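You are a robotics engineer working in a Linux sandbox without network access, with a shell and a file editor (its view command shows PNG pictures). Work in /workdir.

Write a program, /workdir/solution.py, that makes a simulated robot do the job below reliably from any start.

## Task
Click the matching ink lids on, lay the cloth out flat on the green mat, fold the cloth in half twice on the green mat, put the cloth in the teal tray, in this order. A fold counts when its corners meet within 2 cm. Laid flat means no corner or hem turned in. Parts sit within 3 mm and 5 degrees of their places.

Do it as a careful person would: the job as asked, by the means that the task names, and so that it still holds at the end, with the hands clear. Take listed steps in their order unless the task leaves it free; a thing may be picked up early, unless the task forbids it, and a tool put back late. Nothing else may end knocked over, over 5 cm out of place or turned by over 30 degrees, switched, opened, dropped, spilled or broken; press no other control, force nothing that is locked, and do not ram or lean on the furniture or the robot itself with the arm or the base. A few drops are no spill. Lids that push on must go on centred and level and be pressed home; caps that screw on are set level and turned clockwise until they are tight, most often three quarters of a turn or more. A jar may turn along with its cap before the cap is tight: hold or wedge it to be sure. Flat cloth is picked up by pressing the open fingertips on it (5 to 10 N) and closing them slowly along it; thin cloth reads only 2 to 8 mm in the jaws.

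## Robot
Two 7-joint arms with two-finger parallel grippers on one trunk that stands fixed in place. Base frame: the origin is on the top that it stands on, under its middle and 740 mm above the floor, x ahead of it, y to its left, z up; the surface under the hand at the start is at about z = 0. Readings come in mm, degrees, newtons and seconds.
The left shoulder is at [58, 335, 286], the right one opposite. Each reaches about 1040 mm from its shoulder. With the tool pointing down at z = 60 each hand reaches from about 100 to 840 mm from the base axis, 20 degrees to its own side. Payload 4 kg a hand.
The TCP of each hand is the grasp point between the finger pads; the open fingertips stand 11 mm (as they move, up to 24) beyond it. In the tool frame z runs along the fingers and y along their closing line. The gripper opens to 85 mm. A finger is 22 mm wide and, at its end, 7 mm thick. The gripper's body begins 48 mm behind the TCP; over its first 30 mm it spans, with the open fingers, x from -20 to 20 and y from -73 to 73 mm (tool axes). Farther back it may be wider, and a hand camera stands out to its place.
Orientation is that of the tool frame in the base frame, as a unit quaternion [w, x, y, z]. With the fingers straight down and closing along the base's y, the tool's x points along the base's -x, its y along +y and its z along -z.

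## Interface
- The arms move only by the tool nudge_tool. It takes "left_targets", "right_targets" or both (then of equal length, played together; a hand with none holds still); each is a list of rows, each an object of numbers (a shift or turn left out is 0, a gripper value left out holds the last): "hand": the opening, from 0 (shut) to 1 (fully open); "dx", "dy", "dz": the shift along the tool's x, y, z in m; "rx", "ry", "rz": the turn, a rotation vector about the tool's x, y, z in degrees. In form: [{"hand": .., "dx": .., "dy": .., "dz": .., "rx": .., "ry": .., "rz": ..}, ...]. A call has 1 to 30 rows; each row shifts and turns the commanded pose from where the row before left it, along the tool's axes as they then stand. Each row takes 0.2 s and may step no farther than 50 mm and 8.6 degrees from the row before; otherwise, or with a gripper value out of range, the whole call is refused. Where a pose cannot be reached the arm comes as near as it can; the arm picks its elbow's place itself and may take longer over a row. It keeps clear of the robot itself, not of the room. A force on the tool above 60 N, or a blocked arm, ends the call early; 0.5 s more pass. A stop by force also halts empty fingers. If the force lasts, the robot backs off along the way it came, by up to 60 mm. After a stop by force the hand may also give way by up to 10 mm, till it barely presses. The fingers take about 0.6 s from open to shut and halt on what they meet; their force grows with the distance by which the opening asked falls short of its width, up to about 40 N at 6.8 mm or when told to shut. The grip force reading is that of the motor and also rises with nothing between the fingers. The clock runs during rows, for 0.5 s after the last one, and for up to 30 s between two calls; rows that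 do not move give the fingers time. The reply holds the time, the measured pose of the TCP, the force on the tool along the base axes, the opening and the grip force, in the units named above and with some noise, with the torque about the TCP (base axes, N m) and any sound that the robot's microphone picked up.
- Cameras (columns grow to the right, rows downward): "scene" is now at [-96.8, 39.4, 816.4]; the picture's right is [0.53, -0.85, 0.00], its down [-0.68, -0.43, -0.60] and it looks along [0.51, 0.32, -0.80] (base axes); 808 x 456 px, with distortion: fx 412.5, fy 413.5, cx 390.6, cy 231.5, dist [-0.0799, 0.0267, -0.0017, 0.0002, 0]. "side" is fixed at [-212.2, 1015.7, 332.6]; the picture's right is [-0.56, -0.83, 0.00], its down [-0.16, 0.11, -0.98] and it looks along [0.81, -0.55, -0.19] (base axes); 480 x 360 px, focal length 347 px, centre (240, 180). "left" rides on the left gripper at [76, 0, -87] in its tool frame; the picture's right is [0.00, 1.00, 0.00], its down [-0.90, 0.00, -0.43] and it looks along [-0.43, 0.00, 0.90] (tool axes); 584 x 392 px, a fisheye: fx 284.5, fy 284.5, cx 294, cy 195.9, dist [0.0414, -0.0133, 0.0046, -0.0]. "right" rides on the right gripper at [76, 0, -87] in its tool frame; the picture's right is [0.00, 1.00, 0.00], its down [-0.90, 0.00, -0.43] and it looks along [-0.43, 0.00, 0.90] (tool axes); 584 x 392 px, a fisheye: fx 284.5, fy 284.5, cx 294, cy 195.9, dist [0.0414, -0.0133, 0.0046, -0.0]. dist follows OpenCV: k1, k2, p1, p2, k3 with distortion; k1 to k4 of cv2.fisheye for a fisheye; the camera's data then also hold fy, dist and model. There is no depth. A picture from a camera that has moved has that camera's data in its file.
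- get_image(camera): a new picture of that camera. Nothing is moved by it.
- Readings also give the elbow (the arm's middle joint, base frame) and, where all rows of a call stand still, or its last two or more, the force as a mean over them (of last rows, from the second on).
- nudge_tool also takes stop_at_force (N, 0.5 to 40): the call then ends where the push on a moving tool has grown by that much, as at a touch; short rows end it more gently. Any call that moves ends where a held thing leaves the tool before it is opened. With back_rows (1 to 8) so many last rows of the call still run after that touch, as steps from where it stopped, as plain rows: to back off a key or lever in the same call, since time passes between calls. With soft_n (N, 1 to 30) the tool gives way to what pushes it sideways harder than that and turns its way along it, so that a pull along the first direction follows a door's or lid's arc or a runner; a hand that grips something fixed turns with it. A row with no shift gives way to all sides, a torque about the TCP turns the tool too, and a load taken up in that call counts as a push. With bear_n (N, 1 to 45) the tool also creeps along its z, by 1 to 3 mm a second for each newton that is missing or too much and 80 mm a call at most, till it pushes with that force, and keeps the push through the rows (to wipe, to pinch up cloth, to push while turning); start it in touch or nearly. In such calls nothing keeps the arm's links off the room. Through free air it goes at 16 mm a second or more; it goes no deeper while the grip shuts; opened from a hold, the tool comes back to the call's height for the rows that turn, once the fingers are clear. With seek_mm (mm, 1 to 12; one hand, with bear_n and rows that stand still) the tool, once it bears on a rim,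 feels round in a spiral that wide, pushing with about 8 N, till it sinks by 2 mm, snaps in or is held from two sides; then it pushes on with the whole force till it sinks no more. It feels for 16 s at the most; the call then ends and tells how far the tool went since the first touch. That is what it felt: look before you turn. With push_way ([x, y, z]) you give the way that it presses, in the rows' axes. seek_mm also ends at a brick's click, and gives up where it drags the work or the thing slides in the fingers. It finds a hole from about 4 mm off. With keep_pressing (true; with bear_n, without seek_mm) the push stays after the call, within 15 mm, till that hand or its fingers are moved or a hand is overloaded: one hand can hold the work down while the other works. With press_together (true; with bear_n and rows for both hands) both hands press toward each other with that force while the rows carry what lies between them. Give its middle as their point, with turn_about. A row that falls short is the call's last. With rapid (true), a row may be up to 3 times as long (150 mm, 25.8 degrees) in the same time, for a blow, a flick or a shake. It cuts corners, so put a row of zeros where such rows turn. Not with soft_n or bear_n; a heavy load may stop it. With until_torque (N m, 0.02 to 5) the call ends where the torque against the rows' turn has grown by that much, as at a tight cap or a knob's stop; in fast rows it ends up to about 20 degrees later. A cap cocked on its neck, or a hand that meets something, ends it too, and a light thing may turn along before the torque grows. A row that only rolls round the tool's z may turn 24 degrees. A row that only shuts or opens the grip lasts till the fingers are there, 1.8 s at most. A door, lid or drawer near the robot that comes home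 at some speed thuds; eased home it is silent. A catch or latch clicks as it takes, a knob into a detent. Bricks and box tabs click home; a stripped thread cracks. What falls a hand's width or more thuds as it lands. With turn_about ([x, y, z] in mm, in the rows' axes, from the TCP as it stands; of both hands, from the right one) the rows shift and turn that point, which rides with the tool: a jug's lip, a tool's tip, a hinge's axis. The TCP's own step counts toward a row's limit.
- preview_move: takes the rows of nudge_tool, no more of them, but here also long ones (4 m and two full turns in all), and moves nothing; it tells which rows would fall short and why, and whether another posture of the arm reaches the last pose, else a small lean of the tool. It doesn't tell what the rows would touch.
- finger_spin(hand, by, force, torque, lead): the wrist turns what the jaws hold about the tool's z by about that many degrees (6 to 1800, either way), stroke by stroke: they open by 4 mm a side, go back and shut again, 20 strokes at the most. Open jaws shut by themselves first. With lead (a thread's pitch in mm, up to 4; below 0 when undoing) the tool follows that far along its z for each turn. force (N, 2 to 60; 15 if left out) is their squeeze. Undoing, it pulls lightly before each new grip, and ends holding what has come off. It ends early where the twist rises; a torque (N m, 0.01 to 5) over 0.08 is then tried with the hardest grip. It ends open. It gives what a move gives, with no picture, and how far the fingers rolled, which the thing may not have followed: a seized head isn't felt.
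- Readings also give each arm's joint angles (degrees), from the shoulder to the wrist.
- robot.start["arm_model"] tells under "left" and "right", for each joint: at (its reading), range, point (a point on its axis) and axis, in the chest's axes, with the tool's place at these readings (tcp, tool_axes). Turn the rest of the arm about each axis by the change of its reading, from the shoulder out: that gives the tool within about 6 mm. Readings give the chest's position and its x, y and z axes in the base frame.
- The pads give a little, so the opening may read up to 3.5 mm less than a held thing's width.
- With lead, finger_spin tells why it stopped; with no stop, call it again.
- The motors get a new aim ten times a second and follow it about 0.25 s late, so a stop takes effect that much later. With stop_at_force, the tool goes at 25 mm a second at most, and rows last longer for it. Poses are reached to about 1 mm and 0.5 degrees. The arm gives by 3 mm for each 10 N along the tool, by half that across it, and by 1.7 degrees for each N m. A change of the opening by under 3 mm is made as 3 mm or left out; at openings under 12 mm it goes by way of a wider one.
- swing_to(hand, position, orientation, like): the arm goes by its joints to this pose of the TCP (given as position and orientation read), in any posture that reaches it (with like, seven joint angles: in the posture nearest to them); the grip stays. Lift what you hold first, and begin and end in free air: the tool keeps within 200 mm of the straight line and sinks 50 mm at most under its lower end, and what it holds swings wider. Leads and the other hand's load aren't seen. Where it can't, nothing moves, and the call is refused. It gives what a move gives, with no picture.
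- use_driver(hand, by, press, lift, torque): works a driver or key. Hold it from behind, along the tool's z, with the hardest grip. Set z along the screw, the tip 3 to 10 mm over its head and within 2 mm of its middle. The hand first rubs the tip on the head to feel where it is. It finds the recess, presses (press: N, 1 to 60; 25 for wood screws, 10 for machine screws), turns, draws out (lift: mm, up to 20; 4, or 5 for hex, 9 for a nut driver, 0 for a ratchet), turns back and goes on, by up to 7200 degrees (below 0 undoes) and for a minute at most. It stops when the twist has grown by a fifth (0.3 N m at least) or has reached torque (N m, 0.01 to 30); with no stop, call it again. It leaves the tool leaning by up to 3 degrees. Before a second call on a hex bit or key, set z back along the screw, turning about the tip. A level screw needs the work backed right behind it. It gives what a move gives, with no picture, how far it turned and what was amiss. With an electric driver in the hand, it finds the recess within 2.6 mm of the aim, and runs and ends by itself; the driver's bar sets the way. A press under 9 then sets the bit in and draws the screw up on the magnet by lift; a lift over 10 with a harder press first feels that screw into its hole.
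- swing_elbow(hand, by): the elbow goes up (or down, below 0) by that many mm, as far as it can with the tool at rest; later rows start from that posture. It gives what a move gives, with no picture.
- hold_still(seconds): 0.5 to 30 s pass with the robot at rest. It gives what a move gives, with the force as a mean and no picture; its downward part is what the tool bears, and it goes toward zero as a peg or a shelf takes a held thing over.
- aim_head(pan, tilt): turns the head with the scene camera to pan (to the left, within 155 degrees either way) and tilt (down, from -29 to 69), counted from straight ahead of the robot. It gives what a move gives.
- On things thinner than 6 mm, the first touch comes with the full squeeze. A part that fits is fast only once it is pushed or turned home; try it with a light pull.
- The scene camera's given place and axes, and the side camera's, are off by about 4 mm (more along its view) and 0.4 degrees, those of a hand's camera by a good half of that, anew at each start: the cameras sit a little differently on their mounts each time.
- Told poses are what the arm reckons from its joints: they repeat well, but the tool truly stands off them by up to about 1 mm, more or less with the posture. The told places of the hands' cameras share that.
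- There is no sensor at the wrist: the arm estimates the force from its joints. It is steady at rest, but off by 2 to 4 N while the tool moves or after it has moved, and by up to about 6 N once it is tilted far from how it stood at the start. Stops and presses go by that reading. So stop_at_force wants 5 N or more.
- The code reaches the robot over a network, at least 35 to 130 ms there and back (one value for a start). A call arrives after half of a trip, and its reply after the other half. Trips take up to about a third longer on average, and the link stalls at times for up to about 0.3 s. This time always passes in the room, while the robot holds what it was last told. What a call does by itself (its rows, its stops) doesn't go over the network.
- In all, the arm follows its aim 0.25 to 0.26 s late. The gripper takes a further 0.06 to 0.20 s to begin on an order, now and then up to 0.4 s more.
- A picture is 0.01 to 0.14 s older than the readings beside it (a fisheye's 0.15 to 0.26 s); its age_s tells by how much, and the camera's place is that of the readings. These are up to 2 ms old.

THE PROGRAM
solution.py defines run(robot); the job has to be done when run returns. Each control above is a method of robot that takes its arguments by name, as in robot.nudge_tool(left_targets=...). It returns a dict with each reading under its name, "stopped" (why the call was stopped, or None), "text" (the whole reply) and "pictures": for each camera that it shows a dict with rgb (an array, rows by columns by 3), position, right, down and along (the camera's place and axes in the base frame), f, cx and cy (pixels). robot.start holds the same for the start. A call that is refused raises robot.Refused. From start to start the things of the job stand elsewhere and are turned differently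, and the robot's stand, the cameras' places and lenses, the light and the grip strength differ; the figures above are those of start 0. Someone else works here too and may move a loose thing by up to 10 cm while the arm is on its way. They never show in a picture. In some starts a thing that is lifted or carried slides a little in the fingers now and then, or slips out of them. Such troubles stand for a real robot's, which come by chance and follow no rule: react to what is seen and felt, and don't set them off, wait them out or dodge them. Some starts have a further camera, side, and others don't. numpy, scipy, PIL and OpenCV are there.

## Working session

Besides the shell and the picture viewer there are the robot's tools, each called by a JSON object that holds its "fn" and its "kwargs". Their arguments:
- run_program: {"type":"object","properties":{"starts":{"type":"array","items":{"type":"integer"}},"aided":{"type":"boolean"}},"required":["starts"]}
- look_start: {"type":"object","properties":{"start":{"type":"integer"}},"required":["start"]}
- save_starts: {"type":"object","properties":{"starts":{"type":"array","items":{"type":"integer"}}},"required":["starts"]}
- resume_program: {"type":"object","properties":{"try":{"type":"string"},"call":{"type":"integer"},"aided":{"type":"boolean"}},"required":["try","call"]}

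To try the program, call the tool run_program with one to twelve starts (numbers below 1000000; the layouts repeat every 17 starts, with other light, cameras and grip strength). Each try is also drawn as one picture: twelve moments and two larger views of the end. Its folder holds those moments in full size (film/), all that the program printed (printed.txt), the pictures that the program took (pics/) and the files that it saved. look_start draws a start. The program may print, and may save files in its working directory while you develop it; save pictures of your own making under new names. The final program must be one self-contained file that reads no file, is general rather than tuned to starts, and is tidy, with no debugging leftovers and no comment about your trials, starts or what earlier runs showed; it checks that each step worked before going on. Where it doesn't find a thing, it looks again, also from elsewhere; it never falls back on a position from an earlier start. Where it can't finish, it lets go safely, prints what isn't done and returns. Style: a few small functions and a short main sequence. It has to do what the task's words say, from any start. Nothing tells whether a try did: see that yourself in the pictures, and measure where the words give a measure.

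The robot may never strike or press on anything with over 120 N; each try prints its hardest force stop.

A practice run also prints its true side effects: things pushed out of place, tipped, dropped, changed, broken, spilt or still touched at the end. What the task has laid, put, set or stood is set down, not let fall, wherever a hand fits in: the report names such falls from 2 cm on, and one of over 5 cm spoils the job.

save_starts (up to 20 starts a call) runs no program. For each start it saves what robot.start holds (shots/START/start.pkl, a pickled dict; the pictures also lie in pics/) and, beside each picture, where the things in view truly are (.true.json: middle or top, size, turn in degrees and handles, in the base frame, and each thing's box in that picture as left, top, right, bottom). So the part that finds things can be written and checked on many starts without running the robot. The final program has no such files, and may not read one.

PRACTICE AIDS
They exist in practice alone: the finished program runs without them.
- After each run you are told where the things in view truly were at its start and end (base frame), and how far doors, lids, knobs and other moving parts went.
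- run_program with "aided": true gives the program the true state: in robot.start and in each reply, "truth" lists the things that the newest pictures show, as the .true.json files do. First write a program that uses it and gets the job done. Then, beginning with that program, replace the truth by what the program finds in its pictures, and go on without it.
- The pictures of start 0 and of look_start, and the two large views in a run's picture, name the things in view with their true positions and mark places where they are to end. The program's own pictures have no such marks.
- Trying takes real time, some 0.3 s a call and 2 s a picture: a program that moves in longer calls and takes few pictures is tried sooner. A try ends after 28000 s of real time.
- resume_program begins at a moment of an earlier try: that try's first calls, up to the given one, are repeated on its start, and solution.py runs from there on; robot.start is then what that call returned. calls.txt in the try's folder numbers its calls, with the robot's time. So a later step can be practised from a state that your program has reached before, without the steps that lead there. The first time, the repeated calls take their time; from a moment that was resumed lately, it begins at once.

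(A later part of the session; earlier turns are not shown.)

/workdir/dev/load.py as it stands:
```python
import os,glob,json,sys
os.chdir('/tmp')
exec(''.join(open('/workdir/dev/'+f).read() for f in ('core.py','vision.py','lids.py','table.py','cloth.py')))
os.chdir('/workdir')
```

```bash
cd /workdir; python3 dev/story.py 082; python3 dev/stage.py 082 150 'PASS' 'STAGE FLAT|FAILED' 0,1,2,3,4,6 260
```

```text
start0 
    12:27 P-a g4.4/0.0 19:32 21:32 P-a g3.7/2.2 SLIP 36:66 P-b g2.2/8.5 50:75 56:81 62:91 68:94 78:102 80:101 86:102 
    FLAT [[122,-151,3],[-154,-157,3],[-162,159,4],[113,164,5]] pairs [277,275] all 420 open 1 g1.9/2.2 97:52 
    STRIP [[-2,127,5],[-21,-146,3],[-23,-152,3],[-6,123,3]] pairs [5,6] all 279 open 0.5 g5.9 g3.0 g 117:28 
    PACKET [[1,86,3],[-39,57,7],[-52,101,3],[-3,92,3]] pairs [7,46] all 55 open 0.3 FAILED packet
start1 
    12:33 P-a g4.4/5.5 26:77 P+b g2.3/3.9 40:80 46:95 56:98 P-b g5.5/7.6 71:91 77:101 
    FLAT [[110,-161,9],[-161,-164,3],[-170,151,3],[107,153,3]] pairs [272,276] all 420 open 1 g2.3/6.0 88:50 
    STRIP [[-9,129,14],[-33,-131,5],[-32,-155,4],[-8,122,10]] pairs [9,24] all 285 open 0.5 FAILED strip
start2 
    12:21 P-a g6.1/4.1 37:37 P-a g11.9/4.4 SLIP 52:56 P-b KNOCK@54 58:6 60:56 P+a g4.1/0.0 67:56 P-b g5.1/4.8 82:86 89:101 
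    FLAT [[105,-162,16],[-162,-169,3],[-166,142,8],[107,147,6]] pairs [268,274] all 415 open 1 g2.0/6.5 100:50 
    STRIP [[0,120,15],[-16,-151,3],[-19,-155,3],[-5,122,3]] pairs [13,5] all 278 open 0.5 g2.7 g2.7 118:27 
    PACKET [[1,88,20],[-11,88,4],[-17,106,3],[1,98,3]] pairs [19,19] all 30 open 0.3 g4.4 
    TRAY [[240,127,19],[247,117,6],[231,106,5],[234,125,5]] pairs [18,19] all 26 open 0.3
start3 
    12:31 P-a g11.6/5.6 SLIP 27:55 P+b g7.1/8.3 42:72 48:80 59:82 65:89 75:83 81:85 P-b g3.2/4.8 95:83 101:90 111:89 117:93 127:96 137:94 P+b g4.8/7.1 151:90 157:98 163:100 P-b g2.4/8.3 177:89 183:100 189:99 195:99 P+b g5.6/6.5 209:97 219:99 FAILED the cloth does not lie flat
start4 
    12:25 P-a g5.3/5.3 26:68 P+b g4.8/2.4 40:86 46:97 52:101 
    FLAT [[112,-159,3],[-157,-168,3],[-168,144,3],[107,156,4]] pairs [270,275] all 418 open 1 g2.4/4.8 64:52 
    STRIP [[-5,128,5],[-11,-149,7],[-18,-151,7],[-5,124,3]] pairs [5,7] all 279 open 0.5 g1.9 g1.7 82:29 
    PACKET [[-2,91,3],[-57,89,3],[-89,55,3],[-99,113,9]] pairs [54,59] all 100 open 0.3 FAILED packet
start5 
    12:32 P-a g7.3/3.3 SLIP 21:41 P-a g8.2/2.6 SLIP 30:43 P-b g41.2/41.2 38:28 40:43 P-b g41.2/41.2 48:28 51:43 P-a g5.6/6.3 SLIP 67:67 P-b g3.6/2.6 82:73 89:89 99:89 FAILED the cloth does not lie flat
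start6 
    12:31 P-a g3.3/5.5 26:76 P+b g5.2/6.3 41:81 47:102 53:100 59:102 61:101 67:104 73:101 79:103 81:103 P+a g7.8/4.8 95:55 P+b g5.2/5.9 110:87 121:93 123:94 133:95 135:95 141:95 P+a g2.2/6.7 155:41 P+a KNOCK@157 161:41 FAILED the cloth does not lie flat
start7 
    12:21 P-a g6.4/8.0 26:42 P+b g4.8/2.8 40:74 46:86 56:84 62:84 72:87 78:91 88:95 P-b g2.4/5.2 102:89 108:102 
    FLAT [[111,-162,10],[-153,-165,3],[-162,149,3],[110,152,6]] pairs [265,272] all 414 open 1 g2.4/4.8 119:51 
    STRIP [[-8,127,10],[-8,-141,3],[-33,-156,3],[-3,117,3]] pairs [13,29] all 284 open 0.5 g6.8 g2.0 137:29 
    PACKET [[-73,128,3],[-35,91,11],[-110,58,6],[-130,154,3]] pairs [63,82] all 114 open 0.3 FAILED packet
start8 
    12:32 P-a g7.0/4.3 SLIP 27:47 P+b g3.5/3.5 42:86 48:94 54:96 64:99 66:100 P-b g2.0/2.7 80:92 86:103 88:103 P+b g3.5/4.3 102:91 108:98 114:101 116:101 122:102 124:102 130:100 136:100 P-b g2.0/4.3 150:94 156:103 
    FLAT [[106,-160,16],[-166,-159,6],[-167,146,5],[110,147,3]] pairs [272,277] all 413 open 1 g5.1/2.3 168:55 
    STRIP [[-13,144,13],[13,-129,4],[-32,-162,3],[-1,115,6]] pairs [32,56] all 306 open 0.5 FAILED strip
start9 
    12:21 P-a g6.3/3.6 SLIP 38:45 P+b g8.4/2.4 SLIP 52:55 P-b g4.8/3.6 66:56 P+b g4.5/5.1 81:77 87:87 97:85 103:95 109:91 115:93 P-b g2.4/6.3 129:94 135:103 141:105 
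    FLAT [[103,-167,4],[-163,-166,3],[-160,140,19],[107,147,5]] pairs [267,268] all 414 open 1 g5.1/2.4 153:52 
    STRIP [[-8,124,7],[-29,-144,5],[-35,-150,3],[-4,124,3]] pairs [6,9] all 276 open 0.5 g2.7 g2.7 171:28 
    PACKET [[-6,85,7],[-19,84,6],[-51,72,19],[-6,91,3]] pairs [8,36] all 51 open 0.3 g3.3 
    TRAY [[255,96,8],[252,79,8],[276,53,19],[250,98,5]] pairs [5,38] all 54 open 0.3
start10 
    12:21 P-a g6.5/10.9 SLIP 38:42 P+b g12.1/10.0 52:85 58:94 64:92 74:89 76:89 82:95 93:99 99:101 P-b g4.4/6.8 114:89 120:101 
    FLAT [[109,-167,6],[-155,-162,12],[-166,145,5],[111,149,3]] pairs [264,277] all 416 open 1 g2.0/4.8 131:53 
    STRIP [[-8,132,5],[-9,-135,15],[-40,-165,5],[-6,111,3]] pairs [21,44] all 299 open 0.5 FAILED strip
start11 
    12:26 P-a g7.2/8.8 26:77 P+a g5.9/5.2 SLIP 35:72 P+b SLIP g2.0/4.3 50:86 56:96 66:98 P+a g5.6/4.3 SLIP 77:88 87:98 93:99 99:101 105:100 P+b g6.8/7.9 119:91 125:101 131:101 137:101 P-b g8.5/11.2 151:88 157:102 
    FLAT [[112,-165,3],[-161,-162,3],[-165,148,3],[111,151,9]] pairs [273,277] all 419 open 1 g3.6/7.6 168:48 
    STRIP [[1,125,3],[-18,-146,3],[-31,-154,4],[-6,122,3]] pairs [7,15] all 281 open 0.5 SLIP g0.0 178:47 
    PACKET [[-6,124,3],[-18,-146,3],[-31,-154,4],[-11,121,3]] pairs [6,15] all 280 open 0.5 FAILED packet
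```

View /tmp/a.png

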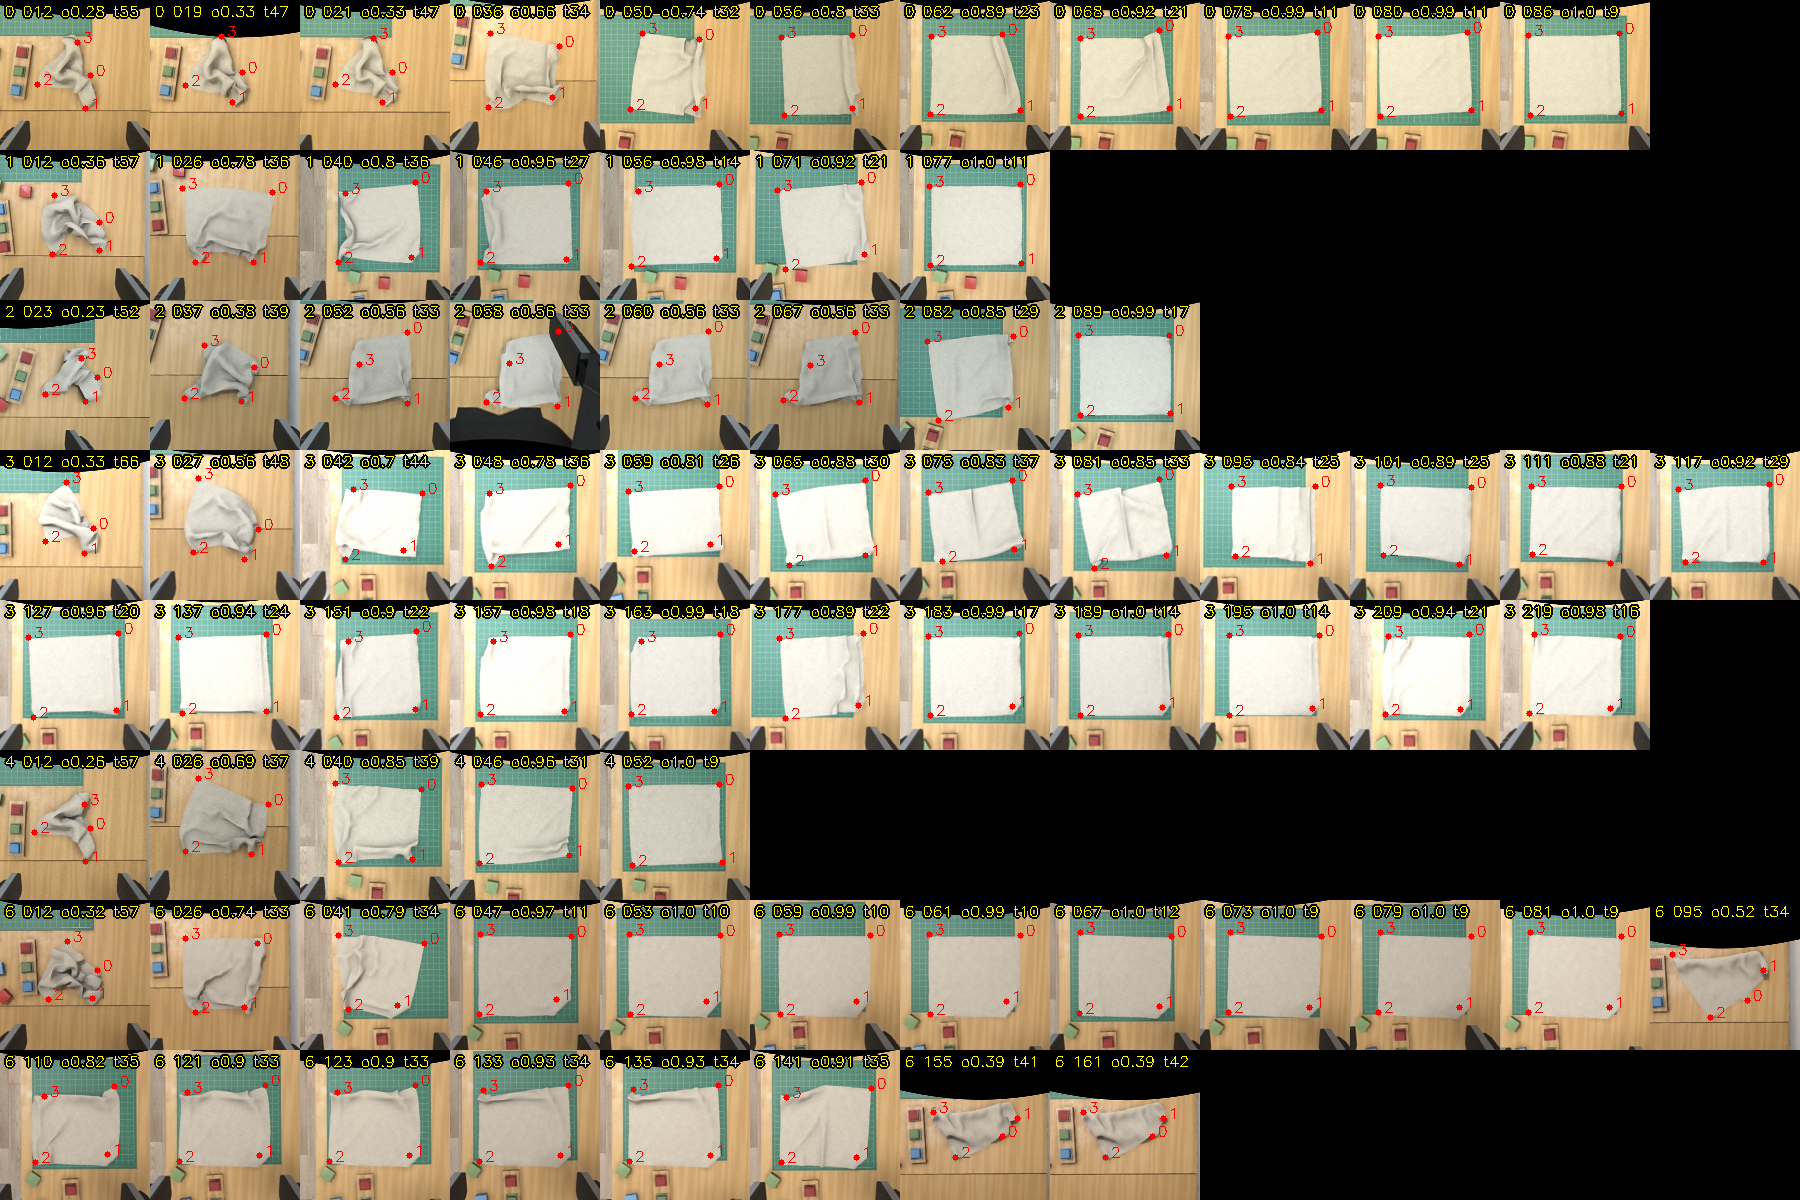

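```bash
cd /workdir; cat /tmp/t.py; grep -n "^\[5[0-9]\]\|^PASS\|^NOTE\|^GRIP\|side" runs/082_start2/log.txt | sed -n 8,30p | cut -c1-420; cat dev/fake.py
```

```text
exec(open('/workdir/dev/load.py').read())
import pickle,glob,re,sys
log=lambda *a:None
rows=[]
for f in sorted(glob.glob('runs/082_*/look*left.pkl')+glob.glob('runs/09[23]_*/look*left.pkl')):
    pic,truth,rd=pickle.load(open(f,'rb')); c=truth.get('cloth')
    if not c or c['lies_open']<0.97 or pic['position'][2]<400: continue
    mat=Frame(np.array(truth['green mat']['top'][:2]),45,(380,360))
    view=View(pic,np.array(c['centre'][:2]),300,4,1.5); m=cloth_mask(view,mat)
    if m is None: continue
    cl=Cloth(view,m)
    if not cl.whole or mat.outside(cl.outline).max()>15: continue
    k=np.array(c['own_corners'],float); D=gap(k[:,None],k[None])
    t=np.array([275-D[0,1],275-D[2,3],317-D[1,2],317-D[0,3],420-D[0,2],420-D[1,3]])
    fr=flat_frame(cl,mat); fl=flaws(cl,fr)
    cor=max(x[0] for x in fl if np.abs(fr.own(fr.middle+x[2])).max()<0.9); side=max(x[0] for x in fl if np.abs(fr.own(fr.middle+x[2])).max()>0.9)
    q=cl.corners(); sides=gap(q,np.roll(q,1,0)); short=min((np.tile(s,2)-sides).max() for s in (CLOTH,CLOTH[::-1]))
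    bent=max(abs(cv2.pointPolygonTest(np.float32(q),tuple(map(float,xy)),True)) for xy in cl.outline[::3])
    worst=-fr.outside(cl.outline).min()
    rows.append((t.max(),f[5:-9].replace('_start','/').replace('/look','/'),c['lies_open'],c['top_z'],k[:,2].max(),cor,side,worst,short,bent,cl.area/CLOTH.prod()*100,min(map(cl.squareness,q))*100))
print('truthshort name open top cz | corner side inmost short bent area sq')
for r in sorted(rows): print(f'{r[0]:.0f} {r[1]} {r[2]} {r[3]:.0f} {r[4]:.0f} |',*[f'{x:.0f}' for x in r[5:]])
73:[51] t=120.8 l n=7 p=[440.5, 93.4, 370.8, 44.8, 10.3, 0.2] F=[-1.1, -1.2, -0.7] w=85.3 gf=0.0 r n=7 p=[330.0, -199.2, 244.0, 20.3, -0.1, 0.1] F=[0.7, 0.1, 0.8] w=85.3 gf=0.0 
74:[52] picture left [[622.0, 140.0, 1.0], [445.0, -28.0, 19.0], [288.0, 155.0, 20.0], [424.0, 179.0, 1.0]] 0.6 33.0
78:   side [-1.0, 0.0] [70.0, 73.0] 252.9 3.1
79:   side [0.0, -1.0] [73.0, 96.6] 236.5 3.8
80:   side [1.0, 0.0] [96.6, 72.1] 172.2 3.7
81:   side [0.0, 1.0] [72.1, 70.0] 215.1 3.6
82:PASS [0.0, -1.0] [[-517.0, -247.0], [-317.0, -245.0]]
83:[53] t=124.4 r n=9 p=[442.7, -12.9, 73.0, 45.2, 24.9, -0.1] F=[1.1, -2.0, 1.4] w=45.9 gf=0.0 l n=9 p=[585.5, 132.6, 73.0, 45.1, 15.0, -0.1] F=[-0.4, -2.8, -0.7] w=46.2 gf=0.1 
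84:[54] t=125.9 r n=3 p=[441.8, -14.0, 24.0, 45.2, 24.9, -0.1] F=[0.0, -1.5, 2.5] w=45.9 gf=0.1 l n=3 p=[586.5, 131.2, 25.0, 45.1, 15.0, -0.1] F=[-0.2, -0.8, 1.5] w=46.2 gf=0.0 ['stops so far: 1, the hardest at 60 N', 'stopped in row 3 (right hand): the force on the tool passed its limit at 60 N (the readings are from after the stop); the commanded pose is now the measured one']
87:[55] t=127.2 r n=1 p=[441.8, -14.0, 23.9, 45.2, 24.9, -0.1] F=[0.2, -1.3, 1.8] w=50.0 gf=0.1 l n=1 p=[586.5, 131.2, 25.0, 45.1, 15.0, -0.2] F=[0.8, -0.6, -0.7] w=50.3 gf=0.1 ['stops so far: 1, the hardest at 60 N']
88:[56] t=129.3 r n=4 p=[441.9, -13.5, 129.5, 45.2, 24.9, -0.1] F=[0.8, -1.3, 0.5] w=50.0 gf=0.1 l n=4 p=[587.1, 130.8, 128.9, 45.1, 15.0, -0.1] F=[-2.2, -0.6, 1.5] w=50.3 gf=0.0 ['stops so far: 1, the hardest at 60 N']
89:[57] t=132.5 l n=9 p=[625.5, 444.7, 370.7, 45.0, 10.0, -0.2] F=[-1.1, -1.3, -1.3] w=85.3 gf=0.1 r n=9 p=[329.9, -198.8, 243.3, 20.0, -0.2, 0.0] F=[1.2, 0.4, 1.7] w=85.3 gf=0.0 ['stops so far: 1, the hardest at 60 N']
90:[58] picture left [[624.0, 139.0, 1.0], [444.0, -30.0, 14.0], [288.0, 155.0, 20.0], [424.0, 179.0, 1.0]] 0.6 33.0
92:[59] t=135.7 l n=8 p=[427.9, 163.7, 400.9, 45.0, 9.9, -0.1] F=[-0.5, -1.3, 0.0] w=85.3 gf=0.0 r n=8 p=[329.9, -198.7, 243.4, 20.0, -0.1, 0.0] F=[1.1, 0.3, 1.7] w=85.3 gf=0.0 ['stops so far: 1, the hardest at 60 N']
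97:   side [-1.0, 0.0] [70.1, 76.6] 254.1 3.5
98:   side [0.0, -1.0] [76.6, 96.0] 237.6 3.6
99:   side [1.0, 0.0] [96.0, 71.4] 174.6 3.7
100:   side [0.0, 1.0] [71.4, 70.1] 211.2 3.6
101:PASS [1.0, 0.0] [[-319.0, -249.0], [-339.0, -112.0]]
104:NOTE [[-1.6, -2.8, 14.3], [-5.1, 0.1, 22.9]]
106:GRIP [(4.1, np.float64(14.0)), (0.0, np.float64(0.0))]
118:   side [-1.0, 0.0] [68.4, 87.0] 265.5 3.6
119:   side [0.0, -1.0] [87.0, 91.5] 235.3 3.9
# kinematic dry run: python3 dev/fake.py  (pictures come from a saved run; only catches Python errors and reach problems)
import sys,os,glob,pickle,numpy as np
from scipy.spatial.transform import Rotation as Rot
os.makedirs('/tmp/fake',exist_ok=True); os.chdir('/tmp/fake')
exec(open('/workdir/solution.py').read())
class Fake:
    class Refused(Exception): pass
    def __init__(s,start,pics):
        s.start=pickle.load(open(f'/workdir/shots/{start}/start.pkl','rb')); s.r=dict(s.start); s.pics=pics; s.r['stopped']=None; s.r['text']=''; s.worst=0
    def nudge_tool(s,**k):
        s.r=dict(s.r)
        for h in (L,R):
            rows=k.get(h+'_targets')
            if not rows: continue
            assert len(rows)<=30
            p=np.array(s.r[h+'_position'],float); w,x,y,z=s.r[h+'_orientation']; q=Rot.from_quat([x,y,z,w])
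            for r in rows:
                d=np.array([r.get(a,0) for a in('dx','dy','dz')])*1000; rv=np.array([r.get(a,0) for a in('rx','ry','rz')])
                assert np.linalg.norm(d)<=50 and np.linalg.norm(rv)<=8.6,(d,rv)
                p=p+q.apply(d); q=q*Rot.from_rotvec(rv,degrees=True)
                if 'hand' in r: s.r[h+'_grip_width']=max(r['hand']*85,2.2)
            x,y,z,w=q.as_quat(); s.r[h+'_position']=p.round(2).tolist(); s.r[h+'_orientation']=[w,x,y,z]
            wv=p-q.apply([0,0,310])-SHOULDER[h]; s.r[h+'_elbow']=(SHOULDER[h]+sum(elbow_circle(wv))).tolist()
        s.r['time_s']=round(s.r['time_s']+0.2*len(rows or k.get('left_targets'))+0.5,1)
        return s.r
    def get_image(s,camera):
        if camera!='left': return {'pictures':{camera:s.start['pictures'][camera]}}
        f=s.pics.pop(0) if len(s.pics)>1 else s.pics[0]
        return {'pictures':{camera:pickle.load(open(f,'rb'))[0]}}
d=sys.argv[1]; pics=[f'/workdir/runs/{n.split(":")[0] if ":" in n else d}/look{int(n.split(":")[-1]):03d}_left.pkl' for n in sys.argv[2].split(',')]
t=time.process_time(); run(Fake(int(d.split('start')[1])%17,pics)); print(open('log.txt').read()); print('cpu',time.process_time()-t)
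```

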